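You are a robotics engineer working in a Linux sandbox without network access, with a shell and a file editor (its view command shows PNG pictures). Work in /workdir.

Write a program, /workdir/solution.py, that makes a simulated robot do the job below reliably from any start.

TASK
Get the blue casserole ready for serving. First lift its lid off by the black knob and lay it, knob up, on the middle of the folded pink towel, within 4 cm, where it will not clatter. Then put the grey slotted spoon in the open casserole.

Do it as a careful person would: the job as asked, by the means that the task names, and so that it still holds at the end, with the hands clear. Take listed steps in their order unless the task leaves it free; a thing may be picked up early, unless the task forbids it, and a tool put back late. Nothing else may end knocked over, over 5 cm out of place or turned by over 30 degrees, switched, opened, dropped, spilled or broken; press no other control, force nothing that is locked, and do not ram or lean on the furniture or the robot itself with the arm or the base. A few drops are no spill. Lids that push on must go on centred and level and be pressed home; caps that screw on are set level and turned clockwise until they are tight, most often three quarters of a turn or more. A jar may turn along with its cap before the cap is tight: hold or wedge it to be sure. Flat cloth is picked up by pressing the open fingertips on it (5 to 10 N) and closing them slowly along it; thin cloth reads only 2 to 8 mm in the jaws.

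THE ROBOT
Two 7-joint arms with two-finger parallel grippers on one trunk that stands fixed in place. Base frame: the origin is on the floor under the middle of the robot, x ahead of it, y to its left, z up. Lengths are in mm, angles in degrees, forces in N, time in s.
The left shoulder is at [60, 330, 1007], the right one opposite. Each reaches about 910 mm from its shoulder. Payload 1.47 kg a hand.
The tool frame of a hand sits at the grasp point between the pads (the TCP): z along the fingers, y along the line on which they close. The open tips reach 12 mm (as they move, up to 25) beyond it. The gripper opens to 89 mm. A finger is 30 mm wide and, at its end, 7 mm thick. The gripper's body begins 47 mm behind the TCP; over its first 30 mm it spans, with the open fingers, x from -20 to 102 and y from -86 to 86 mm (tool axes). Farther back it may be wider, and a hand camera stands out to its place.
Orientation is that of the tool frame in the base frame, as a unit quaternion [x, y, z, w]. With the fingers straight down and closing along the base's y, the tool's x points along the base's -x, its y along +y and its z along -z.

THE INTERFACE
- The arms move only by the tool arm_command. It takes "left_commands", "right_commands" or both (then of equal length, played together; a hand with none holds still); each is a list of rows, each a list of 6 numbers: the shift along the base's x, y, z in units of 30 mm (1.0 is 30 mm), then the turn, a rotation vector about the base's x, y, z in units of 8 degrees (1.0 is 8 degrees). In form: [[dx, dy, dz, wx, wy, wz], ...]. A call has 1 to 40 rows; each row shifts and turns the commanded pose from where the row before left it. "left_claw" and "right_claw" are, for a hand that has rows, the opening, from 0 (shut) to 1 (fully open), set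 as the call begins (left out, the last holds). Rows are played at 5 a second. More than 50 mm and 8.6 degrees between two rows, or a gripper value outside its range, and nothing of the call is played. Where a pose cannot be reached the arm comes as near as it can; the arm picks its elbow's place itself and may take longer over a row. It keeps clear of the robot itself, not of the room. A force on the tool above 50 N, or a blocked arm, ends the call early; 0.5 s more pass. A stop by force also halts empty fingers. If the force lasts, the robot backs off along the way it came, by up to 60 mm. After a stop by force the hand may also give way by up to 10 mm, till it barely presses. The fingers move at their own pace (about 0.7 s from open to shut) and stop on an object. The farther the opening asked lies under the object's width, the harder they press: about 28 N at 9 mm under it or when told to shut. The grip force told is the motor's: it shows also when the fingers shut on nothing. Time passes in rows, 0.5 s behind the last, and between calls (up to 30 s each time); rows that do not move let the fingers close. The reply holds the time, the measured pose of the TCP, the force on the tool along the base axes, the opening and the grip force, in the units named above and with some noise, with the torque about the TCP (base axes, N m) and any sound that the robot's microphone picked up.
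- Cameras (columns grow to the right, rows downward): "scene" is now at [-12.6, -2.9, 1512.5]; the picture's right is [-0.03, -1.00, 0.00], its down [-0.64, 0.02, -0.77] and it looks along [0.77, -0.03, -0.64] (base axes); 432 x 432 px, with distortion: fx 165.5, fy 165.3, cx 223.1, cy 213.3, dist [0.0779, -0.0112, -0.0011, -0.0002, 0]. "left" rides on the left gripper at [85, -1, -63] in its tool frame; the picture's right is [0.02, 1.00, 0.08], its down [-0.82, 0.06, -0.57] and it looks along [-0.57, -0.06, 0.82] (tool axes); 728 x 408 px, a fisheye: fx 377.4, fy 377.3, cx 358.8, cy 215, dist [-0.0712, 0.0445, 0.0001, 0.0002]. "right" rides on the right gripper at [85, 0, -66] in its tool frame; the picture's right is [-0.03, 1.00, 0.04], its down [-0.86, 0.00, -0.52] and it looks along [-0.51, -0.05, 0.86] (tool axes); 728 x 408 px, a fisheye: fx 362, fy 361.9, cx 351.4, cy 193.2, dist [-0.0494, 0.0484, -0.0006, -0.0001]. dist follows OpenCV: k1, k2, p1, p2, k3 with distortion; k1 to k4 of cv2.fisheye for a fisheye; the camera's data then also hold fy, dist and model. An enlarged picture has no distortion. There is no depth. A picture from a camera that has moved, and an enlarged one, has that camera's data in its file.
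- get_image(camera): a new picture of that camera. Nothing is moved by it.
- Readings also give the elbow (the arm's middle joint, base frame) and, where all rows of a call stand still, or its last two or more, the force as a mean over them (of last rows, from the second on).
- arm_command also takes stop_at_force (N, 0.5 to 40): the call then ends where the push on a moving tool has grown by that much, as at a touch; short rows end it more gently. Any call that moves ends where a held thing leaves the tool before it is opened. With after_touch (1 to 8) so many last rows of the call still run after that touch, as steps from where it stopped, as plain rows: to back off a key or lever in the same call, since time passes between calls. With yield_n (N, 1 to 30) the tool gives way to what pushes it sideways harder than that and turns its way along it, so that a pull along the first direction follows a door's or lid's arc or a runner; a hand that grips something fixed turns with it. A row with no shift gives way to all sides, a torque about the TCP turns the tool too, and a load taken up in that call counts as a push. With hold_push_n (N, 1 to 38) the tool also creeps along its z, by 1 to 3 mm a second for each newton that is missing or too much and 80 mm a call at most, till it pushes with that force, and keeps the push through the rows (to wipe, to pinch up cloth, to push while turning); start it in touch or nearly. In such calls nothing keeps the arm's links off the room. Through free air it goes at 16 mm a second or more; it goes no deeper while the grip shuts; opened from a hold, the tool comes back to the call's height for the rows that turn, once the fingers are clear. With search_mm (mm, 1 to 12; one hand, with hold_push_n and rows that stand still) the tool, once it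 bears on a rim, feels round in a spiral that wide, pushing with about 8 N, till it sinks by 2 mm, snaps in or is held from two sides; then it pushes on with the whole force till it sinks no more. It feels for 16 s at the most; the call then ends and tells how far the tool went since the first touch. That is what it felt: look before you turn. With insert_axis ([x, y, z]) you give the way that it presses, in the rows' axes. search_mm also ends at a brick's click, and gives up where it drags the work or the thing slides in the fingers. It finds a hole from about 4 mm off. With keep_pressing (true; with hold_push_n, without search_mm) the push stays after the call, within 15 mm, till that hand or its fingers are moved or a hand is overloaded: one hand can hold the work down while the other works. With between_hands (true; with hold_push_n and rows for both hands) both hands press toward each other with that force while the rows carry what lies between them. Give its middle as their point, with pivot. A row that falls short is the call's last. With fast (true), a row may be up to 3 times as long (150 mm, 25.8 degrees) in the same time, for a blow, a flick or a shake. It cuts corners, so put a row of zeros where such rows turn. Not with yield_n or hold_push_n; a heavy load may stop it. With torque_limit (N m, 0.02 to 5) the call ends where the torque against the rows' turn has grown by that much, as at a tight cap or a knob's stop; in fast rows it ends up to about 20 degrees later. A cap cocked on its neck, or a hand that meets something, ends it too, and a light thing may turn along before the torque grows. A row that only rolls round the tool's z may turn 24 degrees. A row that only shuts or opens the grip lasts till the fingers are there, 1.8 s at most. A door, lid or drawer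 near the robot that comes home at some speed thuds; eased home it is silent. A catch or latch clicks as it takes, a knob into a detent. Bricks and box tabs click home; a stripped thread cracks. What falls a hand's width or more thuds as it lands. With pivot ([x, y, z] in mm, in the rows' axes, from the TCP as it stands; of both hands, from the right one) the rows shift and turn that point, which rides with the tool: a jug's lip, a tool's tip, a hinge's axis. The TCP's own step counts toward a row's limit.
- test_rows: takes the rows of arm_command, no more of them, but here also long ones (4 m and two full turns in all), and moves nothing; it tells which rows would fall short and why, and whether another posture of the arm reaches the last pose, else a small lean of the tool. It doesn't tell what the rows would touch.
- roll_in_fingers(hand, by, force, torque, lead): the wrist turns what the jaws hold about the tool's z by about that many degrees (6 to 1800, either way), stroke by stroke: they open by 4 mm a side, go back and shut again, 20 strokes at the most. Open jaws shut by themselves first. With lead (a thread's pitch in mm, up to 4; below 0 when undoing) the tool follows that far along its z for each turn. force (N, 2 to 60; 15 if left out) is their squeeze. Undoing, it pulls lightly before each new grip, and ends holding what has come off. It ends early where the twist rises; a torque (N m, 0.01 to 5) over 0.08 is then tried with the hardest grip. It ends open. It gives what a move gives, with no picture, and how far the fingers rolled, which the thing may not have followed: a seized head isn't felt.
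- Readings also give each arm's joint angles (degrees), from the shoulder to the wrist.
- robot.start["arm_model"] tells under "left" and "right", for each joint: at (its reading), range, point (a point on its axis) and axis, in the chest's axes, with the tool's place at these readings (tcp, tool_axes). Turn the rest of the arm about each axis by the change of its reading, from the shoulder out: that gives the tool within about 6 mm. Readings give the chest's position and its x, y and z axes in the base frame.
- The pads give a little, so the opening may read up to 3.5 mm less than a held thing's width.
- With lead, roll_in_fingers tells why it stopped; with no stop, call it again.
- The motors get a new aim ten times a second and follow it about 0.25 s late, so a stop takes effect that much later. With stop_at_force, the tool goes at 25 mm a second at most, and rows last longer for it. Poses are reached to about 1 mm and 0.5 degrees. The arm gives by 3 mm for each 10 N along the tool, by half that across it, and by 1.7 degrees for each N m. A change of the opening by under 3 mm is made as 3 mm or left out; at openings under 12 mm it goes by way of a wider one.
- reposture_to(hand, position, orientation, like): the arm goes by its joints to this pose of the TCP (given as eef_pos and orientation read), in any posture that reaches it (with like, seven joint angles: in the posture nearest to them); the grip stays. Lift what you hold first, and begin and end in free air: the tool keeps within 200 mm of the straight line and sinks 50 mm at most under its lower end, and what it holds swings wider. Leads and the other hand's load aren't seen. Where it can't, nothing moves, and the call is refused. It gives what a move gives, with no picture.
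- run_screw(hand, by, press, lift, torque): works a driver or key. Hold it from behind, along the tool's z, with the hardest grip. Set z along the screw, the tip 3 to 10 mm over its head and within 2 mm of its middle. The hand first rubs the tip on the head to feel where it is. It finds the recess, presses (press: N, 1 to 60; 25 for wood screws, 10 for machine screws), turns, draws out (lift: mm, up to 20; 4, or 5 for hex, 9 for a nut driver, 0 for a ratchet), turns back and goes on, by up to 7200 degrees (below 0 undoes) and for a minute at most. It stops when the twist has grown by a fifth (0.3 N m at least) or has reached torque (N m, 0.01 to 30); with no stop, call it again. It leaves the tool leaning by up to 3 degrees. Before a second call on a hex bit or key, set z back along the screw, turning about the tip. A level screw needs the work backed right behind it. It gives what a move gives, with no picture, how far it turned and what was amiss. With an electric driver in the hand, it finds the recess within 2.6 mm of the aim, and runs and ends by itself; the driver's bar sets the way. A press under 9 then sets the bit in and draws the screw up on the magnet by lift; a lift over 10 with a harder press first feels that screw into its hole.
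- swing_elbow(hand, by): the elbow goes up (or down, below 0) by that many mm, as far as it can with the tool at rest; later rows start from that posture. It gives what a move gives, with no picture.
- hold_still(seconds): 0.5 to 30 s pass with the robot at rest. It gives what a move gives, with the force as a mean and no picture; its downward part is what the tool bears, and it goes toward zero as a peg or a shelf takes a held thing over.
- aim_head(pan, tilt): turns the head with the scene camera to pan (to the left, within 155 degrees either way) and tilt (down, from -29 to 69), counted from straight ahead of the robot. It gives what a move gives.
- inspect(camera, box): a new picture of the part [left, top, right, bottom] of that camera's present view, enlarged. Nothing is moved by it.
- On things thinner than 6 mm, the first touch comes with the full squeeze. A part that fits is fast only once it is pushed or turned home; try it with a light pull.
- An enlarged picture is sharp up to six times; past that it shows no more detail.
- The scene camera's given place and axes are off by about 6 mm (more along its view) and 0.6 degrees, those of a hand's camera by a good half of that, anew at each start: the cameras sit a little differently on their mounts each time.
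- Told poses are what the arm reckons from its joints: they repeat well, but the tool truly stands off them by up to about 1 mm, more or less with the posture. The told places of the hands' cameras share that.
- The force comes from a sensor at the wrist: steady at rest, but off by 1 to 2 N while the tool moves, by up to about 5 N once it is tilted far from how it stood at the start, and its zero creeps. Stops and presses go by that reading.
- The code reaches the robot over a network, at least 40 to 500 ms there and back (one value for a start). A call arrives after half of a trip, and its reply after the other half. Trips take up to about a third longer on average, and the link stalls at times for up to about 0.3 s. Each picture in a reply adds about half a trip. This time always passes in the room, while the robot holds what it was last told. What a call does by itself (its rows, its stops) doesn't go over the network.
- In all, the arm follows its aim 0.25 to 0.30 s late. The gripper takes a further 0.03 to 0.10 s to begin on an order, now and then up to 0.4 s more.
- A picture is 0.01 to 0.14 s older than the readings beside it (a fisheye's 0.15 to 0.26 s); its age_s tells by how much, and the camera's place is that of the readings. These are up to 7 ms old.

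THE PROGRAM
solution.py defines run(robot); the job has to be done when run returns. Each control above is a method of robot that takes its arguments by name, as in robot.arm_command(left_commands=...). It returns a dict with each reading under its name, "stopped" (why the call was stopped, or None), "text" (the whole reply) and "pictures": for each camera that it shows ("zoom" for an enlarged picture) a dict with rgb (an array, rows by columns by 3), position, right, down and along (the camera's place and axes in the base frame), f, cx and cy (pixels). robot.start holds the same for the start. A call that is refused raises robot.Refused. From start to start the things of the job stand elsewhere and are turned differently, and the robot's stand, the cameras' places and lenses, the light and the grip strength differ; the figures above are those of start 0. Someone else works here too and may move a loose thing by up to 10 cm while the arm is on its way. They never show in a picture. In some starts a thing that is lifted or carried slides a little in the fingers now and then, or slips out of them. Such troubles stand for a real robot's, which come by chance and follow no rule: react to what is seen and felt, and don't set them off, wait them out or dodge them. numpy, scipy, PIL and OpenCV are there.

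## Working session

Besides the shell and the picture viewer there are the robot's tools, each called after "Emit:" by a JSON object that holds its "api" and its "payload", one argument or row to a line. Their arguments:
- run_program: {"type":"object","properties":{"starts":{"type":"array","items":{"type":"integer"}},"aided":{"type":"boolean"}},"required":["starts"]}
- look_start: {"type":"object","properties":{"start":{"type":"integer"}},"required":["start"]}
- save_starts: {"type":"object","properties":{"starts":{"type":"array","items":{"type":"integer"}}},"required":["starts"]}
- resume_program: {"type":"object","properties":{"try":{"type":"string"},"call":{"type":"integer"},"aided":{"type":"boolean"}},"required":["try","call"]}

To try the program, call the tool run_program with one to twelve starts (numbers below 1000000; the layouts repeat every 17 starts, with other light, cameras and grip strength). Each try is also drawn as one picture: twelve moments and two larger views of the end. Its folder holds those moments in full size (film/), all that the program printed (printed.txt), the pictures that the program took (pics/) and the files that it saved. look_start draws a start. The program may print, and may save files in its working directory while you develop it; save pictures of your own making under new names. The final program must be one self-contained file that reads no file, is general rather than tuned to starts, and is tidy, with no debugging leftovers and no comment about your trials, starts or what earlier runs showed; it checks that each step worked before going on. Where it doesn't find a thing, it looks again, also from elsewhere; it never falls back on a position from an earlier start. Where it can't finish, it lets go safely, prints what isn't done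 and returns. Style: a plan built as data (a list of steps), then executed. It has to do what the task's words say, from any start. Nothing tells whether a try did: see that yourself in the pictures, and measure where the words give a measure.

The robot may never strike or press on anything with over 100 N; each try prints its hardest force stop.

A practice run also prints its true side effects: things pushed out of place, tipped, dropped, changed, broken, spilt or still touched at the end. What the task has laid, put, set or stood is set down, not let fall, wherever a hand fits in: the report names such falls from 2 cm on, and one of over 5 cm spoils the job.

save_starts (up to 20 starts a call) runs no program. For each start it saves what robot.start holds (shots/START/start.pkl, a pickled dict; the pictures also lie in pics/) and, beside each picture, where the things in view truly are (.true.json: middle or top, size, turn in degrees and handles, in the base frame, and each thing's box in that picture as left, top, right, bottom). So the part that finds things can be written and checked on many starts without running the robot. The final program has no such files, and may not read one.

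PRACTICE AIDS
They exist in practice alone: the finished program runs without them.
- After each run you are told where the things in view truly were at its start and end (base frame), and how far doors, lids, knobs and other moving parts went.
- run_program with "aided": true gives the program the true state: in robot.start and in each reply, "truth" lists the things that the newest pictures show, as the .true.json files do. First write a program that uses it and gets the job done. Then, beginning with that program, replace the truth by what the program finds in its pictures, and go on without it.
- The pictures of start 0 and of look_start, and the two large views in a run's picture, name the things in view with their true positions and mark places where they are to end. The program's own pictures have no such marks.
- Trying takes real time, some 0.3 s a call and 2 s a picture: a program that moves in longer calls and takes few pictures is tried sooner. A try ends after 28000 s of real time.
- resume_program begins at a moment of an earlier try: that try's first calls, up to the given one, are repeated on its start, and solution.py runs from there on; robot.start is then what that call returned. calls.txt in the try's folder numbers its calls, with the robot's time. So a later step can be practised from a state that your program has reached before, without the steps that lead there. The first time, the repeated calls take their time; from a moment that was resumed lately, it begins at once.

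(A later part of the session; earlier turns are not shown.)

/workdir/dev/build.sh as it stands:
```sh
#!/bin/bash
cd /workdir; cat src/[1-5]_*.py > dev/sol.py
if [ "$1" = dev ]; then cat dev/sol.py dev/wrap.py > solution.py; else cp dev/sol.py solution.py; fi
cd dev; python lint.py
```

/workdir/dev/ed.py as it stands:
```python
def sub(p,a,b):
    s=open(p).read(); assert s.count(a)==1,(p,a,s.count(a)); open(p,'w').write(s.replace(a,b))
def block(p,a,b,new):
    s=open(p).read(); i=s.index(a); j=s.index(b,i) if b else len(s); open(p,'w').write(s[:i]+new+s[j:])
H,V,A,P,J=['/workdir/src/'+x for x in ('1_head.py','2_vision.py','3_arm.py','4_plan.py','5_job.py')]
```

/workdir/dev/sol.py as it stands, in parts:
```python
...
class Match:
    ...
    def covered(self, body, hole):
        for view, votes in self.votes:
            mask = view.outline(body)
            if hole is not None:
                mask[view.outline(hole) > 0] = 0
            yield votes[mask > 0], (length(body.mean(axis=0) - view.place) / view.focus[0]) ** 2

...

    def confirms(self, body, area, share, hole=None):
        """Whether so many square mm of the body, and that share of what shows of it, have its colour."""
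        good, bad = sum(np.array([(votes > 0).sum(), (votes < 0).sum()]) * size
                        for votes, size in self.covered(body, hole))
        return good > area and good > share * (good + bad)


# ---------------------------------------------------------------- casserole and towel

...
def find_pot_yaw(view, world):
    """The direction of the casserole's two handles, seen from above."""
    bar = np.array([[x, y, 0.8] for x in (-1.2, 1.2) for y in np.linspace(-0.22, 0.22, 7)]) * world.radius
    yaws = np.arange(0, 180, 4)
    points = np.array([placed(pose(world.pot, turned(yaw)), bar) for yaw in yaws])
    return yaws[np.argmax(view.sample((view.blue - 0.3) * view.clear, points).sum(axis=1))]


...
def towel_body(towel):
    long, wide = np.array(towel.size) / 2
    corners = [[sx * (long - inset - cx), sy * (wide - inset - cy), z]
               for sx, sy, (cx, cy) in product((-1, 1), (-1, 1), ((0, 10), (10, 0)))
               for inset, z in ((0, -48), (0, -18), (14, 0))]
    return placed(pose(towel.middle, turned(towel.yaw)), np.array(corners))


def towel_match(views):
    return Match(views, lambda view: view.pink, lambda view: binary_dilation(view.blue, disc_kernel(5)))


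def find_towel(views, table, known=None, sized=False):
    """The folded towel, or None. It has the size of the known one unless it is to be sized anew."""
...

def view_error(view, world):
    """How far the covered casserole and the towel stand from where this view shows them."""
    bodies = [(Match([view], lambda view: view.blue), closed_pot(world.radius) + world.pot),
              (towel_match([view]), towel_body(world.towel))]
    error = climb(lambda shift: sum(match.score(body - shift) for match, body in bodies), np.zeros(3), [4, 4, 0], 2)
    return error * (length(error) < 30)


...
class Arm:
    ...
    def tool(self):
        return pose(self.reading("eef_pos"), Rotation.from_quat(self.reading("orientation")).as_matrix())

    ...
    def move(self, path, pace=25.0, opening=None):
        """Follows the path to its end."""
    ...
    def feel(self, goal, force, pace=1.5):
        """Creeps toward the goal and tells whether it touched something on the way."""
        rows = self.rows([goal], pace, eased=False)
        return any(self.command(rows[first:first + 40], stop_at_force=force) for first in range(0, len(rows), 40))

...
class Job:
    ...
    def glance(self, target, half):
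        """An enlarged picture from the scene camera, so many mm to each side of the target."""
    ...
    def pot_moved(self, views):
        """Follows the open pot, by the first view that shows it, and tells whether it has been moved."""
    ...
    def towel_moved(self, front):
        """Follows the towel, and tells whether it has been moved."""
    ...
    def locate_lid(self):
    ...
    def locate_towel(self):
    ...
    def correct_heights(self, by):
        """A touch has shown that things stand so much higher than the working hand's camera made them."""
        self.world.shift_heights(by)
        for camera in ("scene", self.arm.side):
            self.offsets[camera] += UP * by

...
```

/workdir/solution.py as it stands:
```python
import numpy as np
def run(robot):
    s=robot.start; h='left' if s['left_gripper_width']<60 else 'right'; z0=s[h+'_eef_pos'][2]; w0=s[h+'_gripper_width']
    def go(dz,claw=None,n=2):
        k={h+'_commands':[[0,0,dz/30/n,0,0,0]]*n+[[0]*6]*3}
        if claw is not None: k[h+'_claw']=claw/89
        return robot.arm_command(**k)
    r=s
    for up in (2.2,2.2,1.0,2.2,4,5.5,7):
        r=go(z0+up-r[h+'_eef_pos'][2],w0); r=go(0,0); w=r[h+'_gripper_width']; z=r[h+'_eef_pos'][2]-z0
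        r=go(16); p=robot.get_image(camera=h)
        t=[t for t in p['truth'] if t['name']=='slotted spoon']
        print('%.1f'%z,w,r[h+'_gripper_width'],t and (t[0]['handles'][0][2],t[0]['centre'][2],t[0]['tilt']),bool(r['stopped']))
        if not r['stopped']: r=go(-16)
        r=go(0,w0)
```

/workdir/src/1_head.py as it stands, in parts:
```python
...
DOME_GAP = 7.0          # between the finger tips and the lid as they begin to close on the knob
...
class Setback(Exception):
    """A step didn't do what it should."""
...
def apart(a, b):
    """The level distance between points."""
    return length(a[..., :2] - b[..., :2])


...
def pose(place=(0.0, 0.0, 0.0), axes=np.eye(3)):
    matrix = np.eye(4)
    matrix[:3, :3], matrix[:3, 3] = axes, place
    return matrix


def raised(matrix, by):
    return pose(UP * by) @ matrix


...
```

```bash
cd /workdir && cat src/4_plan.py
```

```text
# ---------------------------------------------------------------- what is known of the worktop

class World:
    """Where things were last seen."""

    def __init__(self):
        self.pot = None             # the middle of its foot
        self.pot_yaw = 0.0
        self.radius = USUAL_RADIUS
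        self.covered = True         # till the lid is first lifted
        self.lid = None             # a pose in the middle of the knob's head, z along the lid's axis
        self.towel = None
        self.spoon = None
        self.spoon_depth = 0.0      # the farthest back that it has been seen to reach
        self.clutter = cKDTree(np.zeros((0, 2)))

    @property
    def table(self):
        return self.pot[2]

    @property
    def rim(self):
        return self.table + RIM_HEIGHT * self.radius

    @property
    def scale(self):
        return self.radius / SPOON_RADIUS

    @property
    def knob(self):
        return self.lid[:3, 3]

    @property
    def wall(self):
        """The depth up to which there surely is no wall: it stands behind all that lies on the worktop."""
        return max(self.depth(np.array([self.pot, self.towel.middle])).max() + self.radius, self.spoon_depth) + 45

    def depth(self, points):
        """How far back points lie; the robot faces the worktop across the casserole."""
        return points @ heading(bearing(self.pot))

    def note_closed_pot(self, foot, radius):
        self.pot, self.radius, self.lid = foot, radius, pose(foot + UP * KNOB_HEIGHT * radius)

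    def shift_lid(self, shift):
        self.lid, self.pot = pose(shift) @ self.lid, self.pot + shift * self.covered

    def shift_heights(self, by):
        self.pot, self.lid = self.pot + UP * by, raised(self.lid, by)
        self.towel = self.towel._replace(middle=self.towel.middle + UP * by)

    def note_spoon(self, spoon):
        self.spoon, self.spoon_depth = spoon, max(self.spoon_depth, self.depth(spoon_balls(spoon)[0]).max())

    def note_clutter(self, overhead, front):
        self.clutter = cKDTree(find_clutter(overhead, front, self))

    def pot_tubes(self):
        """Upright tubes that cover the pot and its handles: (middle, inner radius, outer radius, top)."""
        ears = np.array([[x, y, 0] for x in (-1.13, 1.13) for y in (-0.24, 0, 0.24)]) * self.radius
        return [(self.pot, 0.94 * self.radius, self.radius, self.rim)] + [
            (ear, 0, 0.14 * self.radius, self.rim - 5) for ear in placed(pose(self.pot, turned(self.pot_yaw)), ears)]

    def tubes(self):
        knob, towel = self.knob, self.towel.middle
        return self.pot_tubes() + [(knob, 0, self.radius, knob[2] - 25), (knob, 0, 22, knob[2] + 7), (towel, 0, 135, towel[2])]

    def gaps(self, middles, radii, tubes):
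        """The free distance from each ball to the tubes, the clutter and the wall."""
        spans = [(np.maximum(apart(middles, middle) - outer, inner - apart(middles, middle)), top)
                 for middle, inner, outer, top in tubes]
        spans.append((self.clutter.query(middles[..., :2], distance_upper_bound=200)[0], self.table + CLUTTER_HEIGHT))
        gaps = [np.hypot(np.maximum(level, 0), np.maximum(middles[..., 2] - top, 0)) for level, top in spans]
        return np.min(gaps + [self.wall - self.depth(middles)], axis=0) - radii

    def hand_room(self, middles, radii):
        """The least free distance round a hand's balls; the fingers may come down to the worktop."""
        over_table = (middles[..., 2] - radii - self.table)[..., 4:].min(axis=-1)
        return np.minimum(self.gaps(middles, radii, self.tubes())[..., 2:].min(axis=-1), over_table)

    def lid_spot(self):
        """The point nearest the towel's middle over which the lid comes down clear of everything."""
        shifts = np.array([[x, y, 0] for x, y in product(range(-30, 31, 2), repeat=2) if np.hypot(x, y) <= 30])
        spots = self.towel.middle + shifts
        room = self.gaps(spots, self.radius, self.pot_tubes())
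        return spots[np.argmax(np.minimum(room, 14) - 0.4 * length(shifts))]

    def lid_height(self):
        """How high the knob has to be for the lid to pass over what lies between it and the towel."""
        spot = self.lid_spot()
        way = np.linspace(at_height(self.knob, spot[2]), spot, 8)
        free = self.gaps(way, self.radius, self.pot_tubes()).min() > 3
        return (spot[2] if free else self.rim) + LID_DEPTH * self.radius + 24

    def lid_on_towel(self):
        over = self.knob[2] - LID_DEPTH * self.radius - self.towel.middle[2]
        return apart(self.knob, self.towel.middle) < 33 and abs(over) < 18 and slant(self.lid) < 12

    def spoon_in_pot(self):
        bowl = placed(self.spoon, np.array([[BOWL_MIDDLE * self.scale, 0, 0]]))[0]
        return apart(bowl, self.pot) < 0.85 * self.radius and bowl[2] < self.rim - 45

    def spoon_lies_flat(self):
        return slant(self.spoon) < 6 and self.spoon[2, 3] < self.table + GRIP_HEIGHT + 14


# ---------------------------------------------------------------- planning the hold on the knob

def facing(lid, arm):
    """The lid's frame, turned about its axis so that x points away from the arm's shoulder."""
    return lid @ pose(axes=turned(bearing((lid[:3, 3] - arm.shoulder) * [1, 1, 0] @ lid[:3, :3])))


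def knob_hold(world, arm):
    """The tool's pose in the lid's frame, as upright as lets the arm reach over lid and towel."""
    height = world.rim + LID_DEPTH * world.radius + 45
    ends = np.array([facing(pose(at_height(place, height)), arm) for place in (world.knob, world.towel.middle)]
                    + [raised(facing(world.lid, arm), 45)])
    for tilt in range(20, 56, 3):
        axes, sine, cosine = hand_axes(0, tilt), np.sin(np.radians(tilt)), np.cos(np.radians(tilt))
        pinch = [-3, 0, finger_reach(KNOB_WIDTH * world.radius) - (16 - 12 * sine) / cosine]
        hold = pose(-axes @ pinch, axes)
        if arm.strain(ends @ hold)[0].max() < ARM_SPAN - 18:
            break
    return hold


# ---------------------------------------------------------------- planning the spoon's way

Hold = namedtuple("Hold", "tool width balls cost")
Carry = namedtuple("Carry", "arm hold across down room cost")


def spoon_holds():
    """Holds in the spoon's frame. Upright ones on the grip, near the balance, cost least."""
    on_grip = [(along, width, 0, cost) for along, width, cost in ((40, 21, 0), (15, 23.5, 0.7), (-10, 25, 3), (-35, 25, 7))]
    on_shaft = [(along, 9.5, lean, cost + abs(lean) / 2)
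                for along, cost in ((85, 2), (115, 4), (145, 8)) for lean in (-12, 0, 12)]
    for (along, width, lean, cost), tilt, flip in product(on_grip + on_shaft, np.arange(-52.5, 53, 7.5), (0, 180)):
        axes = turned(roll=lean) @ hand_axes(0, tilt) @ turned(flip)
        pinch = axes @ [np.clip(-axes[2, 0] * 25, -10, 10), 0, finger_reach(width) - 5]
        tool = pose([along - pinch[0], -pinch[1], lowest_tip(axes, width) + 1 - GRIP_HEIGHT], axes)
        yield Hold(tool, width, placed(tool, hand_balls(width + SPOON_PLAY)), cost + (max(abs(tilt) - 15, 0) / 12) ** 2)


HOLDS = Hold(*map(np.array, zip(*spoon_holds())))


def crowding(room):
    return (np.maximum(28 - room, 0) / 6) ** 2


def hand_costs(world, arm, holds, spoons):
    """For each of these holds and each pose of the spoon: how awkward it is; infinite if out of reach."""
    tools = spoons[None] @ HOLDS.tool[holds, None]
    stretch, twist = arm.strain(tools)
    wrist = tools[..., 2, 3] - WRIST_BACK * tools[..., 2, 2] - world.table
    fine = (stretch < ARM_SPAN - 3) & (stretch > 200) & (np.abs(twist) < 172) & (wrist < WRIST_HEIGHT)
    costs = (np.maximum(stretch - 600, 0) / 20) ** 2 + (np.maximum(330 - stretch, 0) / 40) ** 2 + (twist / 120) ** 2
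    i, j = np.nonzero(fine)
    costs[fine] += crowding(world.hand_room(placed(spoons[j], HOLDS.balls[holds][i]), HAND_RADII))
    return np.where(fine, costs, np.inf)


def carry_height(world):
    return world.rim + 45


def lifted(world, spoon):
    dip = max(0.0, -spoon[2, 0] * BOWL_FOOT[0], spoon[2, 0] * GRIP_HALF)
    return raised(spoon, max(carry_height(world) + dip - spoon[2, 3], 0))


def ways_into_pot(world):
    """The spoon's ways down to lean in the pot: from every side, level or sloping at first."""
    lift = carry_height(world) - world.table - INNER_FLOOR[1] * world.radius
    return np.array([[leaning_spoon(world, yaw, 10, lift, sloped), leaning_spoon(world, yaw, 2, 20), leaning_spoon(world, yaw)]
                     for yaw in range(0, 360, 10) for sloped in (0, 0.5, 1)])


def ways_onto_table(world):
    """The spoon's ways down to where it would lie free, within the stretch of worktop that the things span."""
    bearers = np.outer([0, BALANCE, BOWL_MIDDLE], [world.scale, 0, 0])
    known = np.vstack([placed(world.spoon, bearers), world.pot + CIRCLE * world.radius * 0.9, world.towel.middle + CIRCLE * 80])
    hull = cv2.convexHull(np.vstack([known[:, :2], world.clutter.data]).astype(np.float32))

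    def borne(points, margins):
        return all(cv2.pointPolygonTest(hull, point[:2].tolist(), True) > margin for point, margin in zip(points, margins))
    grips = level_grid(known[1], world.table + GRIP_HEIGHT, 600, 25.0).reshape(-1, 3)
    places = [pose(grip, turned(yaw)) for grip in grips if borne([grip], [-6]) for yaw in range(0, 360, 12)]
    places = np.array([place for place in places if borne(placed(place, bearers), (-6, 35, -6))]).reshape(-1, 4, 4)
    free = world.gaps(*spoon_balls(places), world.tubes()).min(axis=-1) > 22
    return np.array([[lifted(world, place), raised(place, 20), place] for place in places[free]]).reshape(-1, 3, 4, 4)


def ways_over(world, end):
    """The ways of the spoon up from its place and across to end, the shorter turn first."""
    top = lifted(world, world.spoon)
    first, last = (Rotation.from_matrix(spoon[:3, :3]).as_euler("ZYX", degrees=True) for spoon in (top, end))
    short = wrapped(last - first)
    for turn in [short] + ([short - [np.copysign(360, short[0]), 0, 0]] if abs(short[0]) > 120 else []):
        yield [pose(top[:3, 3] + (end - top)[:3, 3] * share, turned(*(first + turn * share)))
               for share in np.linspace(0, 1, 4 + int(abs(turn[0]) / 20))]


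def way_down_to(world, grasp):
    """The empty tool's way to a little above a grasp."""
    return [raised(grasp, max(world.rim + 70 - grasp[2, 3], 60)), raised(grasp, 45)]


def laying_costs(world, arm, holds, downs):
    """For each of these holds and each of the spoon's ways down: how awkward it is."""
    costs = np.max([hand_costs(world, arm, holds, spoons) for spoons in (downs[:, 0], downs[:, 2], raised(downs[:, 2], 40))], axis=0)
    room = world.gaps(*spoon_balls(downs), []).min(axis=(1, 2))
    return costs + crowding(room) + 1.5 * (1 - downs[:, 0, :3, 0] @ world.spoon[:3, 0])


def onward_costs(world, arm, downs):
    """For each of the spoon's ways onto the table: how awkward it is to take it from there into the pot."""
    costs = HOLDS.cost + laying_costs(world, arm, np.arange(len(HOLDS.cost)), ways_into_pot(world)).min(axis=1)
    holds = np.argsort(costs)[:24]
    picking = np.maximum(hand_costs(world, arm, holds, downs[:, 0]), hand_costs(world, arm, holds, downs[:, 2]))
    return (costs[holds, None] + picking).min(axis=0)


def tried_on_model(world, cost, arm, hold, down, holding):
    """The Carry with that hold and way down, or None if the arm's model can't follow it."""
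    grasp = world.spoon @ HOLDS.tool[hold]
    approach = [] if holding else way_down_to(world, grasp) + [grasp]
    for across in ways_over(world, down[0]):
        postures = arm.trace(approach + [spoon @ HOLDS.tool[hold] for spoon in across + down])
        if postures is not None:
            room = min(world.gaps(*spoon_balls(np.array(across[1:])), []).min(),
                       *(world.hand_room(*arm.balls(joints, HOLDS.width[hold] + SPOON_PLAY)) for joints in postures))
            return Carry(arm, hold, across, down, room, cost + crowding(room + 12)) if room > LEAST_ROOM else None
    return None


def best_carry(world, choices, downs, holding=False):
    """The best Carry, or None. Each choice has an arm, holds, and their costs for each way down."""
    options = [(row[way], arm, hold, list(downs[way])) for arm, holds, costs in choices
               for hold, row in zip(holds, costs) for way in np.argsort(row)[:20 if holding else 4]]
    carries = []
    for option in sorted(options, key=lambda option: option[0])[:24]:
        if option[0] < min((carry.cost for carry in carries), default=np.inf):
            carries += filter(None, [tried_on_model(world, *option, holding)])
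    return min(carries, key=lambda carry: carry.cost, default=None)


def plan_carry(world, handicaps):
    """Which arm takes the spoon, and how: into the pot or, if that is too awkward, to a handier place first."""
    ends, picks = np.array([world.spoon, lifted(world, world.spoon)]), []
    for arm, handicap in handicaps.items():
        costs = handicap + HOLDS.cost + hand_costs(world, arm, np.arange(len(HOLDS.cost)), ends).max(axis=1)
        holds = np.flatnonzero(costs < costs.min() + DETOUR_COST)
        picks.append((arm, holds, costs[holds, None]))

    def best(downs, extra):
        return best_carry(world, [(arm, holds, costs + laying_costs(world, arm, holds, downs) + extra)
                                  for arm, holds, costs in picks], downs)
    direct = best(ways_into_pot(world), 0)
    if direct and direct.cost < DETOUR_COST:
        return direct
    downs = ways_onto_table(world)
    detour = best(downs, DETOUR_COST + np.min([onward_costs(world, arm, downs) for arm in handicaps], axis=0))
    return min(filter(None, [direct, detour]), key=lambda carry: carry.cost, default=None)


def plan_route(world, carry):
    """The Carry of the spoon that is now in the hand, toward the pot as it stands now."""
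    to_pot = slant(carry.down[-1]) > 5
    downs = ways_into_pot(world) if to_pot else np.array([carry.down])
    return best_carry(world, [(carry.arm, [carry.hold], laying_costs(world, carry.arm, [carry.hold], downs))], downs, True)
```

```bash
cd /workdir && cat src/5_job.py
```

```text
# ---------------------------------------------------------------- the job

class Job:
    """The robot's looks and actions. A check tells whether a step's aim is met; an action works toward it."""

    def __init__(self, robot):
        self.robot, self.readings = robot, dict(robot.start)
        self.arms = [Arm(robot, side, self.readings) for side in ("left", "right")]
        self.world = World()
        self.scene = robot.start["pictures"]["scene"]
        self.offsets = {camera: np.zeros(3) for camera in ("scene", "left", "right")}   # from their told places
        self.sweeps = iter([(25, 0), (-50, 0), (25, -12)])
        self.arm = None                     # the arm at work
        self.hold = None                    # its tool's pose in the frame of what it holds
        self.origin = None                  # its tool's pose where it took that up
        self.fallen = False                 # whether that slipped out and has yet to be set down properly
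        self.carry = None                   # the plan for the spoon
        self.misses = []                    # the hand's balls wherever it failed to take the spoon
        self.knocks = 0

    # -------- looking

    def look(self, camera):
        picture = self.robot.get_image(camera=camera)["pictures"][camera]
        return View(picture, camera, self.arms, self.offsets[camera], self.world)

    def glance(self, target, half):
        """An enlarged picture from the scene camera, so many mm to each side of the target."""
        whole = View(self.scene, "scene", [], self.offsets["scene"], self.world)
        corners = whole.pixels(target + CIRCLE * half)
        middle, reach = (corners.max(axis=0) + corners.min(axis=0)) / 2, np.ptp(corners, axis=0).max() / 2
        box = np.clip([middle - reach, middle + reach], 0, whole.size).astype(int).ravel().tolist()
        picture = self.robot.inspect(camera="scene", box=box)["pictures"]["zoom"]
        return View(picture, "scene", self.arms, self.offsets["scene"], self.world)

    def look_down(self, target, aside=0.0):
        """Takes the working hand's camera over the target for a picture."""
        self.arm.move([self.arm.viewpoint(target, self.world) @ pose([0, aside, 0])], opening=FULL_OPENING)
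        return self.look(self.arm.side)

    def look_twice(self, target):
        return [self.look_down(target, aside) for aside in (40, -40)]

    def lookouts(self, likely):
        """Places to look at: the likely one, then others about the pot, each with the nearer arm at work."""
        yield likely
        frame = pose(at_height(self.world.pot, likely[2]), turned(bearing(self.world.pot)))
        others = placed(frame, np.array(list(product((0, -170), (-270, 0, 270), [0]))))
        for place in sorted(others, key=lambda place: apart(place, likely)):
            self.employ(self.nearest_arm(place))
            yield place

    def pot_moved(self, views):
        """Follows the open pot, by the first view that shows it, and tells whether it has been moved."""
        world = self.world
        for view in views:
            foot = find_open_pot(view, world)
            if foot is not None:
                moved = apart(foot, world.pot) > 6 + 0.03 * length(foot - view.place)
                if moved:
                    world.pot = foot
                    world.pot_yaw = find_pot_yaw(view, world)
                return moved
        return False

    def towel_moved(self, front):
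        """Follows the towel, and tells whether it has been moved."""
        world = self.world
        towel = (find_towel([front], world.table, world.towel)
                 or find_towel([front] + [self.look(arm.side) for arm in self.arms], world.table, world.towel))
        if towel is None:
            raise Setback("the towel isn't to be seen")
        moved = apart(towel.middle, world.towel.middle) > 15
        if moved:
            world.towel = towel
        return moved

    def pot_or_towel_moved(self):
        front = self.glance((self.world.pot + self.world.towel.middle) / 2, 400)
        return self.pot_moved([front]) | self.towel_moved(front)

    # -------- the arms

    def things_sighted(self):
        views = [self.look(camera) for camera in ("scene", "left", "right")]
        self.scene, found = views[0].data, find_closed_pot(views)
        if found is not None:
            self.world.note_closed_pot(*found)
            self.world.towel = find_towel(views, self.world.table)
        return self.world.towel is not None

    def look_elsewhere(self):
        turn, nod = next(self.sweeps)
        pan, tilt = self.readings["head pan, tilt"]
        self.readings.update(self.robot.aim_head(pan=pan + turn, tilt=tilt + nod))
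        for arm in self.arms:
            arm.move([arm.tool @ pose(axes=turned(-turn))])

    def useful_arms(self):
        return [arm for arm in self.arms if abs(bearing(self.world.pot - arm.shoulder)) < 48]

    def arms_deployed(self):
        return all(arm.home_yaw is not None for arm in self.useful_arms())

    def deploy_arms(self):
        world = self.world
        worker = self.nearest_arm(world.pot, world.towel.middle)
        for arm in sorted(self.useful_arms(), key=lambda arm: arm is worker):
            home_yaw = max(bearing(world.pot), 4.0)
            if arm is worker:
                arm.deploy(bearing(world.pot - arm.shoulder), min(apart(world.pot, arm.shoulder) - 30, 590), world.table)
            else:
                arm.deploy(home_yaw, HOME_DISTANCE[arm.side], world.table)
            arm.home_yaw = home_yaw

    def nearest_arm(self, *places):
        return min(self.useful_arms(), key=lambda arm: max(apart(place, arm.shoulder) for place in places))

    def employ(self, arm):
        """Hands the work to this arm; the other gets out of its way."""
        if self.arm not in (None, arm):
            self.go_home()
        self.arm = arm

    def go_home(self):
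        self.arm.move([self.arm.home(self.world.table)])

    def hands_clear(self):
        return strides(self.arm.tool, self.arm.home(self.world.table), 20, 10) < 1

    def withdraw(self):
        """Opens the fingers from a hold and takes the hand straight up, clear of everything."""
        if self.hold is not None:
            self.arm.rest(min(1.2 * self.arm.opening + SPOON_PLAY, FULL_OPENING))
            self.hold = None
        self.arm.rise_to(self.world.table + CLEAR_HEIGHT)

    def put_back(self):
        """Sets what the hand holds down where it came from."""
        arm = self.arm
        if apart(arm.tool[:3, 3], self.origin[:3, 3]) > 15:
            arm.rise_to(self.world.table + CLEAR_HEIGHT + 40)
            arm.move([raised(self.origin, max(self.world.rim + 70 - self.origin[2, 3], 30))], CARRY_PACE)
        arm.feel(raised(self.origin, -3), 6, pace=4)

    def let_go(self):
        """After a setback, leaves the hand empty and clear of everything."""
        if self.arm is not None:
            if self.hold is not None and self.arm.opening > EMPTY_WIDTH:
                try:
                    self.put_back()
                except Setback:
                    self.arm.feel(raised(self.arm.tool, self.world.table - self.arm.tool[2, 3]), 5, pace=4)
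            self.withdraw()

    def take(self, hold, width, slack):
        self.hold, self.origin = hold, self.arm.tool
        self.arm.rest(0.0)
        if abs(self.arm.opening - width) > slack:
            raise Setback(f"the fingers stand {self.arm.opening:.0f} mm apart instead of {width:.0f}")

    @contextmanager
    def holding(self, thing):
        """Keeps track of the lid or the spoon through moves of the hand, and checks that it is still held."""
        try:
            yield
        finally:
            setattr(self.world, thing, self.arm.tool @ np.linalg.inv(self.hold))
            if self.arm.opening < EMPTY_WIDTH:
                self.fallen = True
                raise Setback(f"the {thing} has slipped out of the fingers")

    # -------- the lid

    def locate_lid(self):
        world = self.world
        for near in self.lookouts(world.knob):
            views = self.look_twice(near)
            knob = find_knob(views, near, world.radius)
            if knob is None:
                continue
            world.lid, radius = lid_fit(views, knob, world.radius, level=world.covered)
            if world.covered:
                world.note_closed_pot(knob - UP * KNOB_HEIGHT * radius, radius)
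                world.pot_yaw = find_pot_yaw(views[0], world)
            return
        raise Setback("the lid's knob isn't to be seen")

    def locate_towel(self):
        world = self.world
        for near in self.lookouts(world.towel.middle):
            overhead = self.look_down(near)
            towel = find_towel([overhead], world.table, sized=True)
            if towel is None:
                continue
            world.towel, front = towel, self.glance((world.pot + towel.middle) / 2, 400)
            self.offsets["scene"] += view_error(front, world)
            world.note_clutter(overhead, self.glance(towel.middle, 400))
            return
        raise Setback("the towel isn't to be seen")

    def lid_on_towel(self):
        world = self.world
        self.employ(self.nearest_arm(world.knob, world.towel.middle))
        self.locate_lid()
        if world.covered:
            self.locate_towel()
        else:
            self.pot_or_towel_moved()
        return world.lid_on_towel() and not self.fallen

    def correct_heights(self, by):
        """A touch has shown that things stand so much higher than the working hand's camera made them."""
        self.world.shift_heights(by)
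        for camera in ("scene", self.arm.side):
            self.offsets[camera] += UP * by

    def reach_for_knob(self):
        self.employ(self.nearest_arm(self.world.knob, self.world.towel.middle))
        arm, world, self.fallen = self.arm, self.world, False
        for _ in range(4):
            arm.move([facing(world.lid, arm) @ raised(knob_hold(world, arm), 45)], opening=KNOB_OPENING)
            view = self.look(arm.side)
            spot = spot_knob(view, world.knob, world.knob[2])
            knob = None if spot is None else knob_fit([view], world.radius, spot, [1, 1, 0])
            if knob is None:
                raise Setback("the knob isn't under the hand")
            shift = knob - world.knob
            world.shift_lid(shift)
            if length(shift) < 9:
                return
        raise Setback("the knob doesn't stay in its place")

    def grip_knob(self):
        arm, world = self.arm, self.world
        lid, hold = facing(world.lid, arm), knob_hold(world, arm)
        arm.move([lid @ raised(hold, 38)])
        arm.tare()
        if arm.feel(lid @ raised(hold, 6), 8, pace=4) and arm.short_of(lid @ hold) > 12:
            raise Setback("the fingers met something above the knob")
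        if not world.covered:
            arm.feel(lid @ hold, 4)
        elif arm.feel(lid @ raised(hold, -28), 4):
            self.correct_heights(arm.tool[2, 3] + DOME_GAP - (lid @ hold)[2, 3])
            arm.move([raised(arm.tool, DOME_GAP)])
        else:
            raise Setback("the fingers didn't meet the lid")
        self.take(hold, KNOB_WIDTH * world.radius, 8)

    def lid_to(self, place):
        """The tool's pose that has the held lid level, its knob at the place."""
        return facing(pose(place), self.arm) @ self.hold

    def lift_lid(self):
        arm, world = self.arm, self.world
        world.covered = False
        dip = world.radius * np.sin(np.radians(slant(world.lid)))
        with self.holding("lid"):
            arm.move([raised(arm.tool, max(world.lid_height() - world.knob[2], 15) + dip)], pace=10)
            if arm.load() < 4:
                raise Setback("the hand doesn't bear the lid")
        with self.holding("lid"):
            arm.move([self.lid_to(world.knob)], pace=10)

    def carry_lid(self):
        world = self.world
        self.pot_or_towel_moved()
        for _ in range(3):
            height = max(world.knob[2], world.lid_height())
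            with self.holding("lid"):
                self.arm.move([self.lid_to(at_height(place, height)) for place in (world.knob, world.lid_spot())], CARRY_PACE)
            if not self.pot_or_towel_moved():
                return
        raise Setback("the towel doesn't stay in its place")

    def lay_lid(self):
        arm, world = self.arm, self.world
        laid = self.lid_to(world.lid_spot() + UP * LID_DEPTH * world.radius)
        with self.holding("lid"):
            touched = arm.feel(raised(laid, 15), 6, pace=5) or arm.feel(raised(laid, -20), 5, pace=2)
            if not touched or arm.short_of(laid) > 30:
                raise Setback("the lid didn't come down on the towel")
            for _ in range(10):
                if arm.load() < 2:
                    break
                arm.move([raised(arm.tool, -2.5)])
        self.withdraw()

    # -------- the spoon

    def sight_spoon(self):
        """Roughly where the spoon lies, from where the cameras are; failing that, the pot's free side."""
        world = self.world
        for view in [self.look(arm.side) for arm in self.useful_arms()] + [self.glance(world.pot, 520)]:
            spoon = best_spoon([view], lying_guesses([view], world.pot), 0.6)
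            if spoon is not None:
                return spoon_middle(spoon)
        beside = placed(pose(world.pot, turned(bearing(world.pot))), np.array([[-90, -250, 0], [-90, 250, 0]]))
        return max(beside, key=lambda place: apart(place, world.towel.middle))

    def spoon_from_above(self, near):
        """Looks down at a place. Returns the spoon, or None, and the views."""
        views = self.look_twice(near)
        self.pot_moved(views)
        return find_spoon(views, near), views

    def locate_spoon(self):
        world = self.world
        likely = self.sight_spoon() if world.spoon is None else spoon_middle(world.spoon)
        if world.spoon is None:
            self.employ(self.nearest_arm(likely))
        for near in self.lookouts(likely):
            spoon, views = self.spoon_from_above(near)
            if spoon is not None and apart(spoon_middle(spoon), near) > 110:
                self.employ(self.nearest_arm(spoon_middle(spoon)))
                spoon, views = self.spoon_from_above(spoon_middle(spoon))
            if spoon is not None:
                world.note_spoon(spoon)
                return views
        raise Setback("the spoon isn't to be seen")

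    def spoon_in_pot(self):
        world = self.world
        views = self.locate_spoon()
        if world.spoon_in_pot() and not self.fallen:
            return True
        world.note_clutter(views[1], self.glance(spoon_middle(world.spoon), 450))
        if world.spoon_lies_flat():
            flat = pose(at_height(world.spoon[:3, 3], world.table + GRIP_HEIGHT), turned(bearing(world.spoon[:3, 0])))
            self.offsets[self.arm.side] += (flat - world.spoon)[:3, 3]
            world.spoon = flat
        return False

    def choose_hold(self):
        self.fallen = False
        balls = placed(self.world.spoon, HOLDS.balls)
        doubts = sum(4 * np.exp(-(length(balls - miss).max(axis=1) / 45) ** 2) for miss in self.misses)
        self.carry = plan_carry(self.world, {arm: doubts + 3 * (arm is not self.arm) for arm in self.useful_arms()})
        if self.carry is None:
            raise Setback("there is no safe hold on the spoon")
        self.misses.append(balls[self.carry.hold])
        self.employ(self.carry.arm)

    def reach_for_spoon(self):
        arm, world, hold = self.arm, self.world, self.carry.hold
        high, low = way_down_to(world, world.spoon @ HOLDS.tool[hold])
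        arm.move([high], CARRY_PACE, opening=HOLDS.width[hold] + SPOON_PLAY)
        if arm.feel(low, 6, pace=5):
            raise Setback("the hand met something beside the spoon")
        view = self.look(arm.side)
        spoon = spoon_fit([view], world.spoon)
        if not spoon_shows(view, spoon):
            raise Setback("the spoon isn't under the hand")
        world.spoon = spoon

    def grip_spoon(self):
        arm, world, hold = self.arm, self.world, self.carry.hold
        grasp = world.spoon @ HOLDS.tool[hold]
        arm.move([raised(grasp, 38)])
        if arm.feel(raised(grasp, 8), 6, pace=4):
            raise Setback("the fingers met something above the spoon")
        if not world.spoon_lies_flat():
            arm.feel(raised(grasp, -6), 4)
        elif arm.feel(raised(grasp, -12), 4):
            arm.move([raised(arm.tool, 2.5)])
        self.take(HOLDS.tool[hold], HOLDS.width[hold], 5)
        self.misses.pop()

    def move_spoon(self, way, pace):
        with self.holding("spoon"):
            self.arm.move([spoon @ self.hold for spoon in way], pace)

    def carry_spoon(self):
        for _ in range(3):
            self.carry = plan_route(self.world, self.carry)
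            if self.carry is None:
                raise Setback("there is no safe way for the spoon")
            self.move_spoon(self.carry.across, CARRY_PACE)
            if not self.pot_moved([self.look(self.arm.side), self.glance(self.world.pot, 300)]):
                return
        raise Setback("the casserole doesn't stay in its place")

    def set_spoon_down(self):
        *above, laid = self.carry.down
        self.move_spoon(above, 12)
        with self.holding("spoon"):
            touched = self.arm.feel(raised(laid, -14) @ self.hold, 3)
        if not touched and self.pot_moved([self.glance(self.world.pot, 300)]):
            raise Setback("the spoon didn't come to rest")
        self.withdraw()


Step = namedtuple("Step", "aim check actions attempts")

LAY_LID = [Job.reach_for_knob, Job.grip_knob, Job.lift_lid, Job.carry_lid, Job.lay_lid]
PUT_SPOON = [Job.choose_hold, Job.reach_for_spoon, Job.grip_spoon, Job.carry_spoon, Job.set_spoon_down]

PLAN = [
    Step("find the casserole and the towel", Job.things_sighted, [Job.look_elsewhere], 3),
    Step("bring the arms into their working posture", Job.arms_deployed, [Job.deploy_arms], 2),
    Step("lay the lid on the middle of the towel", Job.lid_on_towel, LAY_LID, 8),
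    Step("put the spoon in the casserole", Job.spoon_in_pot, PUT_SPOON, 12),
    Step("see that the lid is still on the towel", Job.lid_on_towel, LAY_LID, 3),
    Step("take the hands clear", Job.hands_clear, [Job.go_home], 2),
]


def achieve(step, job):
    """Repeats the step's actions until its check passes, and tells whether it did."""
    troubles = (Setback, job.robot.Refused)
    for attempt in range(step.attempts + 1):
        try:
            if step.check(job):
                return True
            for action in step.actions if attempt < step.attempts else []:
                action(job)
        except troubles as trouble:
            print(f"Setback while trying to {step.aim}: {trouble}")
            job.knocks += isinstance(trouble, Knock)
            try:
                job.let_go()
            except troubles as second:
                print(f"Setback while letting go: {second}")
            if job.knocks > 1:
                break
    return False


def run(robot):
    job = Job(robot)
    for done, step in enumerate(PLAN):
        if not achieve(step, job):
            print("Not done: " + "; ".join(step.aim for step in PLAN[done:]))
            return
    print("Done: the lid lies on the towel and the spoon is in the casserole.")
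```

```bash
cd /workdir && cat dev/t12.py dev/rv.py dev/wrap.py dev/lint.py dev/lg.sh dev/sp.sh; ls runs | tail -30; ls runs/012* | head -30
```

```text
from rv import *
for run in sys.argv[1:]:
    r=R(run); ks=list(r.v); out=[]
    for i,k in enumerate(ks[:24]):
        if r.v[k][1]!='scene' or r.v[k][4]['covered'] or r.v[k][4]['spoon'] is not None: continue
        v=r.view(k); w=v.world
        vs=[v]+([r.view(ks[i-1])] if r.v[k][6] is None and r.v[ks[i-1]][1]!='scene' else [])
        for vv in ([v],vs)[:len(vs)]:
            t=find_towel(vv,w.table,w.towel); m=towel_match(vv)
            net=lambda t: sum(x.sum()*s for x,s in m.covered(towel_body(t),None))
            out.append('%d%s: '%(k,'+' if len(vv)>1 else '')+('None' if t is None else 'd%.0f %.0f/%.0f'%(apart(t.middle,w.towel.middle),net(t)-net(w.towel),net(t))))
    print(run,' | '.join(out))
import sys,os,pickle,types,glob
sys.path.insert(0,'/workdir/dev')
import sol, geo, numpy as np, cv2
from sol import *
from mont import mont
np.set_printoptions(precision=1,suppress=True,linewidth=200)
class R:
    def __init__(s,run):
        s.dir=glob.glob(f'/workdir/runs/{run}')[0]
        s.start,vs=pickle.load(open(s.dir+'/views.pkl','rb')); s.v={v[0]:v for v in vs}
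    def world(s,n):
        w=World(); d=dict(s.v[n][4])
        if d['towel']: d['towel']=Towel(*d['towel'])
        if isinstance(d['spoon'],tuple): d['spoon']=d['spoon'][0]
        if d['clutter'] is None: del d['clutter']
        vars(w).update(d); return w
    def arms(s,n): return [Arm(types.SimpleNamespace(start=s.start),h,s.v[n][2]) for h in('left','right')]
    def truth(s,n): return s.v[n][5]
    def file(s,n): return sorted(glob.glob(s.dir+'/pics/*.png'))[3:][list(s.v).index(n)]
    def view(s,n): return View(geo.load(s.file(n)),s.v[n][1],s.arms(n),s.v[n][3],s.world(n))
def img(v): return v.data['rgb'][:,:,::-1].copy()
def masks(v):
    im=img(v)
    for m,c in((v.blue,(255,255,0)),(v.pink,(0,255,0)),(v.clear,(0,0,255))):
        cv2.drawContours(im,cv2.findContours(m.astype(np.uint8),cv2.RETR_LIST,cv2.CHAIN_APPROX_NONE)[0],-1,c,1)
    return im
def dots(im,v,P,c=(0,255,255)):
    for u in v.pixels(np.reshape(P,(-1,3))):
        if np.all(np.abs(u)<3000): cv2.circle(im,tuple(np.rint(u).astype(int).tolist()),1,c,-1)
    return im
def spoon_dots(im,v,sp,c=(0,255,255)):
    return dots(im,v,placed(sp@np.diag([v.world.scale]*3+[1]),(SPOON_INSIDE+SPOON_OUTSIDE)/2),c)


# ======== development wrapper
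import pickle as _pk, time as _tm, traceback as _tb, builtins as _bi, functools as _ft
_log=open('log.txt','w'); _T={}; _N=[0]; _VIEWS=[]
def L(*a): _bi.print(*a,file=_log,flush=True)
def print(*a): L('##',*a); _bi.print(*a)
def I(v,n=0): return None if v is None else '('+','.join('%.*f'%(n,x) for x in np.ravel(v))+')'
class _Proxy:
    def __init__(s,r): s._r=r; s.start=r.start; s.Refused=r.Refused; s._note(r.start)
    def _note(s,rep):
        for t in rep.get('truth') or []: _T[t['name']]=t
    def __getattr__(s,name):
        f=getattr(s._r,name)
        def call(**kw):
            _N[0]+=1
            rep=f(**kw); s._note(rep)
            if name in('arm_command','reposture_to'):
                h='left' if 'left_commands' in kw or kw.get('hand')=='left' else 'right'
                extra=[x for x in rep['text'].split('\n') if x and not x.startswith(('left_','right_','chest','head','time_s','stop'))]
                L('   ',_N[0],'t%.1f'%rep['time_s'],h[0],'n%d'%len(kw.get(h+'_commands',[])),kw.get('stop_at_force',''),I(rep[h+'_eef_pos'],1),'q',I(rep[h+'_joint angles']),'el',I(rep[h+'_elbow']),'F',I(rep[h+'_contact_force'],1),'T',I(rep[h+'_wrist_torque'],2),'w',rep[h+'_gripper_width'],rep['stopped'] or '',extra or '')
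            else: L('   ',_N[0],name,kw)
            return rep
        return call
def _state(job):
    w=job.world; out=[]
    if w.pot is not None: out+=['pot',I(w.pot),'R%.1f'%w.radius,'y%d'%w.pot_yaw,'knob',I(w.knob),'sl%.0f'%slant(w.lid)]
    if w.towel: out+=['towel',I(w.towel.middle),'y%.0f'%w.towel.yaw,I(w.towel.size)]
    if w.spoon is not None: out+=['spoon',I(w.spoon[:3,3]),I(Rotation.from_matrix(w.spoon[:3,:3]).as_euler('ZYX',degrees=True))]
    L('      EST ',*out,'off',*[I(o) for o in job.offsets.values()])
    if _T:
        g=lambda n,k:_T.get(n,{}).get(k)
        L('      TRUE','pot',I(g('casserole','centre')[:2]),g('casserole','foot_top_z')[0],'R',g('casserole lid','size')[0]/2,'y',g('casserole','yaw'),'knob',I(g('casserole lid','handles')),'sl',g('casserole lid','tilt'),'towel',I(g('folded hand towel','centre')),'y',g('folded hand towel','yaw'),'spoon',I(g('slotted spoon','handles')),g('slotted spoon','yaw'),g('slotted spoon','tilt'),g('slotted spoon','foot_top_z'))
def _wrap(f):
    @_ft.wraps(f)
    def g(job,*a,**k):
        L('>>',f.__name__); t0=_tm.process_time()
        try:
            r=f(job,*a,**k); L('  <',f.__name__,r if isinstance(r,(bool,np.bool_)) else '','cpu %.1f'%(_tm.process_time()-t0)); return r
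        finally: _state(job)
    return g
for _n in('let_go',):
    if hasattr(Job,_n): setattr(Job,_n,_wrap(getattr(Job,_n)))
PLAN=[s._replace(check=_wrap(s.check),actions=[_wrap(a) for a in s.actions]) for s in PLAN]
def _brief(r):
    if r is None or isinstance(r,(bool,np.bool_,int,float)): return r
    if isinstance(r,np.ndarray) and r.shape==(4,4): return 'spoon %s %s'%(I(r[:3,3],1),I(Rotation.from_matrix(r[:3,:3]).as_euler('ZYX',degrees=True),1))
    if isinstance(r,Towel): return 'towel %s y%.0f %s'%(I(r.middle),r.yaw,I(r.size))
    if isinstance(r,Carry): return 'carry %s cost %.0f room %.0f hold %s %s rest %s end %s yaw %.0f'%(r.arm.side,r.cost,r.room,I(HOLDS.tool[r.hold,:3,3]),I(np.degrees(np.arcsin(HOLDS.tool[r.hold,[0,2],[2,1]]))),slant(r.down[-1])<5,I(r.down[-1][:3,3]),bearing(r.down[-1][:3,0]))
    if isinstance(r,np.ndarray): return I(r,1) if r.size<8 else r.shape
    return [_brief(x) for x in r]
def _spy(n):
    f=globals()[n]
    def g(*a,**k):
        t0=_tm.process_time(); r=f(*a,**k); x=''
        if n in('find_spoon','best_spoon') and r is not None: x='score %.2f'%spoon_scores(a[0],[r])[0]
        L('      .',n,_brief(r),x,'cpu %.1f'%(_tm.process_time()-t0)); return r
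    globals()[n]=g
for _n in('find_open_pot','find_towel','knob_fit','find_spoon','best_spoon','plan_carry','plan_route','spoon_in_hand'):
    if _n in globals(): _spy(_n)
_vi=View.__init__
def _vinit(s,picture,camera,arms,offset,world):
    _vi(s,picture,camera,arms,offset,world)
    if arms:
        w=_JOB[0].world
        _VIEWS.append((_N[0],camera,{k:v for k,v in arms[0].readings.items() if k.startswith(('left_','right_'))},np.array(offset),{k:(tuple(v) if isinstance(v,tuple) else v) for k,v in vars(w).items()},dict(_T),_JOB[0].hold))
View.__init__=_vinit
_JOB=[None]; _ji=Job.__init__
def _jinit(s,r): _JOB[0]=s; _ji(s,r)
Job.__init__=_jinit
_run=run
def run(robot):
    try: _run(_Proxy(robot))
    except Exception: print(_tb.format_exc())
    _pk.dump(({k:v for k,v in robot.start.items() if k!='pictures'},_VIEWS),open('views.pkl','wb'))
import ast,builtins,dis,types,re,sol
src=open('/workdir/dev/sol.py').read()
def walk(c):
    for i in dis.get_instructions(c):
        if i.opname=='LOAD_GLOBAL' and not hasattr(sol,i.argval) and not hasattr(builtins,i.argval): print('undefined',i.argval,c.co_name)
    for k in c.co_consts:
        if isinstance(k,types.CodeType): walk(k)
walk(compile(src,'s','exec'))
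t=ast.parse(src)
names=[n.name for n in ast.walk(t) if isinstance(n,(ast.FunctionDef,ast.ClassDef))]+[k for k in vars(sol) if not k.startswith('__')]
for n in sorted(set(names)):
    if len(re.findall(r'\b'+n+r'\b',src))<2 and n!='run': print('unused',n)
defined=set(names)|{n.attr for n in ast.walk(t) if isinstance(n,ast.Attribute) and isinstance(n.ctx,ast.Store)}
for n in ast.walk(t):
    if isinstance(n,ast.Attribute):
        o=n.value; o=o.id if isinstance(o,ast.Name) else o.attr if isinstance(o,ast.Attribute) else ''
        if o in('self','world','arm','view','job','Job') and n.attr not in defined: print('no attr',o,n.attr,n.lineno)
print(src.count('\n'),'lines;',sum(len(l)>120 for l in src.split('\n')),'over 120')
#!/bin/bash
# lg.sh run from to
sed -e 's/\["[a-z]* joints allow[^"]*"\]//' -e 's/ el ([^)]*)//' -e 's/ (\(left\|right\) hand): the force on the tool changed.*/ TOUCH/' -e 's/ cpu [0-9.]*//' /workdir/runs/$1/log.txt | grep -v -e get_image -e ' inspect ' | awk '!/^      (EST|TRUE)/{print;next} {k=$1; if(last[k]!=$0)print; last[k]=$0}' | cut -c1-220 | sed -n "${2:-1},${3:-\$}p"
#!/bin/bash
/workdir/dev/lg.sh $1 | awk '/>> spoon_in_pot/{f=1} f' | grep -v -e 'find_open_pot' -e find_spoon -e '^  <' | sed -e 's/\(EST\|TRUE\) .* spoon/\1 spoon/' -e 's/ off .*//' -e 's/; the commanded.*//' | sed -n "${2:-1},${3:-\$}p"
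003_start0
005_start0
006_start6
007_start0
007_start6
008_start0
008_start1
008_start14
008_start2
008_start3
008_start5
008_start6
008_start8
009_start20
009_start3
010_start5
011_start12
011_start14
011_start16
011_start5
011_start7
011_start8
012_start12
012_start14
012_start16
012_start5
012_start7
012_start8
013_start5
014_start5
runs/012_start12:
calls.txt
film
film.png
log.txt
pics
printed.txt
solution.py
views.pkl

runs/012_start14:
calls.txt
film
film.png
log.txt
pics
printed.txt
solution.py
views.pkl

runs/012_start16:
calls.txt
film
film.png
log.txt
pics
printed.txt
solution.py
views.pkl
```

```bash
cd /workdir && cat > /tmp/e.py <<'EOF'
import sys; sys.path.insert(0,'/workdir/dev')
from ed import *
block(V,'    def confirms(self, body','# ---------------------------------------------------------------- casserole and towel','''    def areas(self, body, hole=None):
        """How many square mm of the body have its colour, and how many don't."""
        return sum(np.array([(votes > 0).sum(), (votes < 0).sum()]) * size for votes, size in self.covered(body, hole))

    def confirms(self, body, area, share, hole=None):
        """Whether so many square mm of the body, and that share of what shows of it, have its colour."""
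        good, bad = self.areas(body, hole)
        return good > area and good > share * (good + bad)


''')
sub(V,'''def view_error(view, world):''','''def towel_support(views, towel):
    """By how many square mm the views speak for the towel's lying there rather than against it."""
    return towel_match(views).areas(towel_body(towel)) @ [1, -1]


def view_error(view, world):''')
block(J,'    def towel_moved(self, front):','    # -------- the arms','''    def towel_moved(self, views):
        """Follows the towel, and tells whether it has been moved. The lid may hide most of it."""
        world = self.world
        towel, before = find_towel(views, world.table, world.towel), towel_support(views, world.towel)
        if towel is None:
            if before < -4000:
                raise Setback("the towel isn't to be seen")
            return False
        moved = apart(towel.middle, world.towel.middle) > 15 and towel_support(views, towel) > before + 1800
        if moved:
            world.towel = towel
        return moved

    def pot_or_towel_moved(self, others=()):
        front = self.glance((self.world.pot + self.world.towel.middle) / 2, 400)
        return self.pot_moved([front]) | self.towel_moved([front, *others])

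''')
sub(J,'''                world.pot_yaw = find_pot_yaw(views[0], world)
            return
''','''                world.pot_yaw = find_pot_yaw(views[0], world)
            return views
''')
sub(J,'''        self.locate_lid()
        if world.covered:
            self.locate_towel()
        else:
            self.pot_or_towel_moved()
''','''        views = self.locate_lid()
        if world.covered:
            self.locate_towel()
        else:
            self.pot_or_towel_moved(views[1:])
''')
sub(J,'''        if not world.covered:
            arm.feel(lid @ hold, 4)
        elif arm.feel(lid @ raised(hold, -28), 4):
            self.correct_heights(arm.tool[2, 3] + DOME_GAP - (lid @ hold)[2, 3])
            arm.move([raised(arm.tool, DOME_GAP)])
        else:
            raise Setback("the fingers didn't meet the lid")
''','''        if not arm.feel(lid @ raised(hold, -28), 4):
            raise Setback("the fingers didn't meet the lid")
        if world.covered:
            self.correct_heights(arm.tool[2, 3] + DOME_GAP - (lid @ hold)[2, 3])
        arm.move([pose(lid[:3, 2] * DOME_GAP) @ arm.tool])
''')
sub(P,'(-35, 25, 7)','(-35, 25, 10)')
sub(P,'return world.rim + 45','return world.rim + 55')
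EOF
python /tmp/e.py && dev/build.sh dev && cd dev && time python mc.py 6 2>&1 | tail -20
```

```text
1536 lines; 17 over 120
      [566.4 264.5] l along   33 tilt  45 lean   0 flip 0 yaw  -12-> -30 slope  0 room  26 cost 7 
      [620.2 173.9] l along   33 tilt  45 lean   0 flip 0 yaw   -2-> -20 slope  0 room  26 cost 7 
      [630.4 281. ] l along   33 tilt  45 lean   0 flip 0 yaw   10-> -20 slope  0 room  26 cost 7 
      [620.7 266.7] l along   33 tilt  45 lean   0 flip 0 yaw    4-> -20 slope  0 room  26 cost 7 
      [603.4 194.9] l along   33 tilt  45 lean   0 flip 0 yaw   -0-> -20 slope  0 room  26 cost 7 
      [616.1 246.1] l along   33 tilt  45 lean   0 flip 0 yaw  -18-> -30 slope  0 room  26 cost 7 
7 l along   84 tilt -22 lean  -0 flip 1 yaw  154-> 120 slope 32 room  22 cost 4  0.1s
      [739.8 308.7] l along  114 tilt  -7 lean -12 flip 1 yaw  178-> 120 slope 32 room  10 cost 21 
      [725.8 293.4] l along   84 tilt -15 lean -12 flip 1 yaw  175-> 120 slope 32 room  17 cost 13 
8 l along  114 tilt -15 lean -12 flip 1 yaw -172-> 130 slope 32 room  19 cost 14  0.1s
9 l along   14 tilt  30 lean   0 flip 0 yaw  -22-> -30 slope  0 room  36 cost 5  0.2s
      [421.9 312.2] l along   84 tilt -15 lean  12 flip 0 yaw  -13-> 110 slope 32 room  32 cost 12 
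10 l along   39 tilt -22 lean   0 flip 0 yaw -163->-110 slope  0 room  -1 cost 11  0.8s
11 l along   41 tilt  22 lean   0 flip 0 yaw   -5-> -10 slope  0 room  10 cost 1  0.3s
12 l along  -14 tilt  38 lean   0 flip 0 yaw    5->   0 slope  0 room -21 cost 47  2.0s
      [576.7 185.5] l along  -39 tilt  38 lean   0 flip 0 yaw   24->   0 slope  0 room  22 cost 15 
13 l along   11 tilt  38 lean   0 flip 0 yaw  -20-> -20 slope  0 room  37 cost 5  0.1s
14 l along   39 tilt -15 lean   0 flip 0 yaw   72->  50 slope  0 room  29 cost 0  1.0s
15 l along   39 tilt  30 lean   0 flip 0 yaw   19-> -20 slope  0 room  27 cost 3  0.2s
16 l along   86 tilt   7 lean  12 flip 1 yaw -128-> -70 slope  0 room   6 cost 12  0.7s
real	1m3.885s
user	1m2.222s
sys	0m1.911s
```

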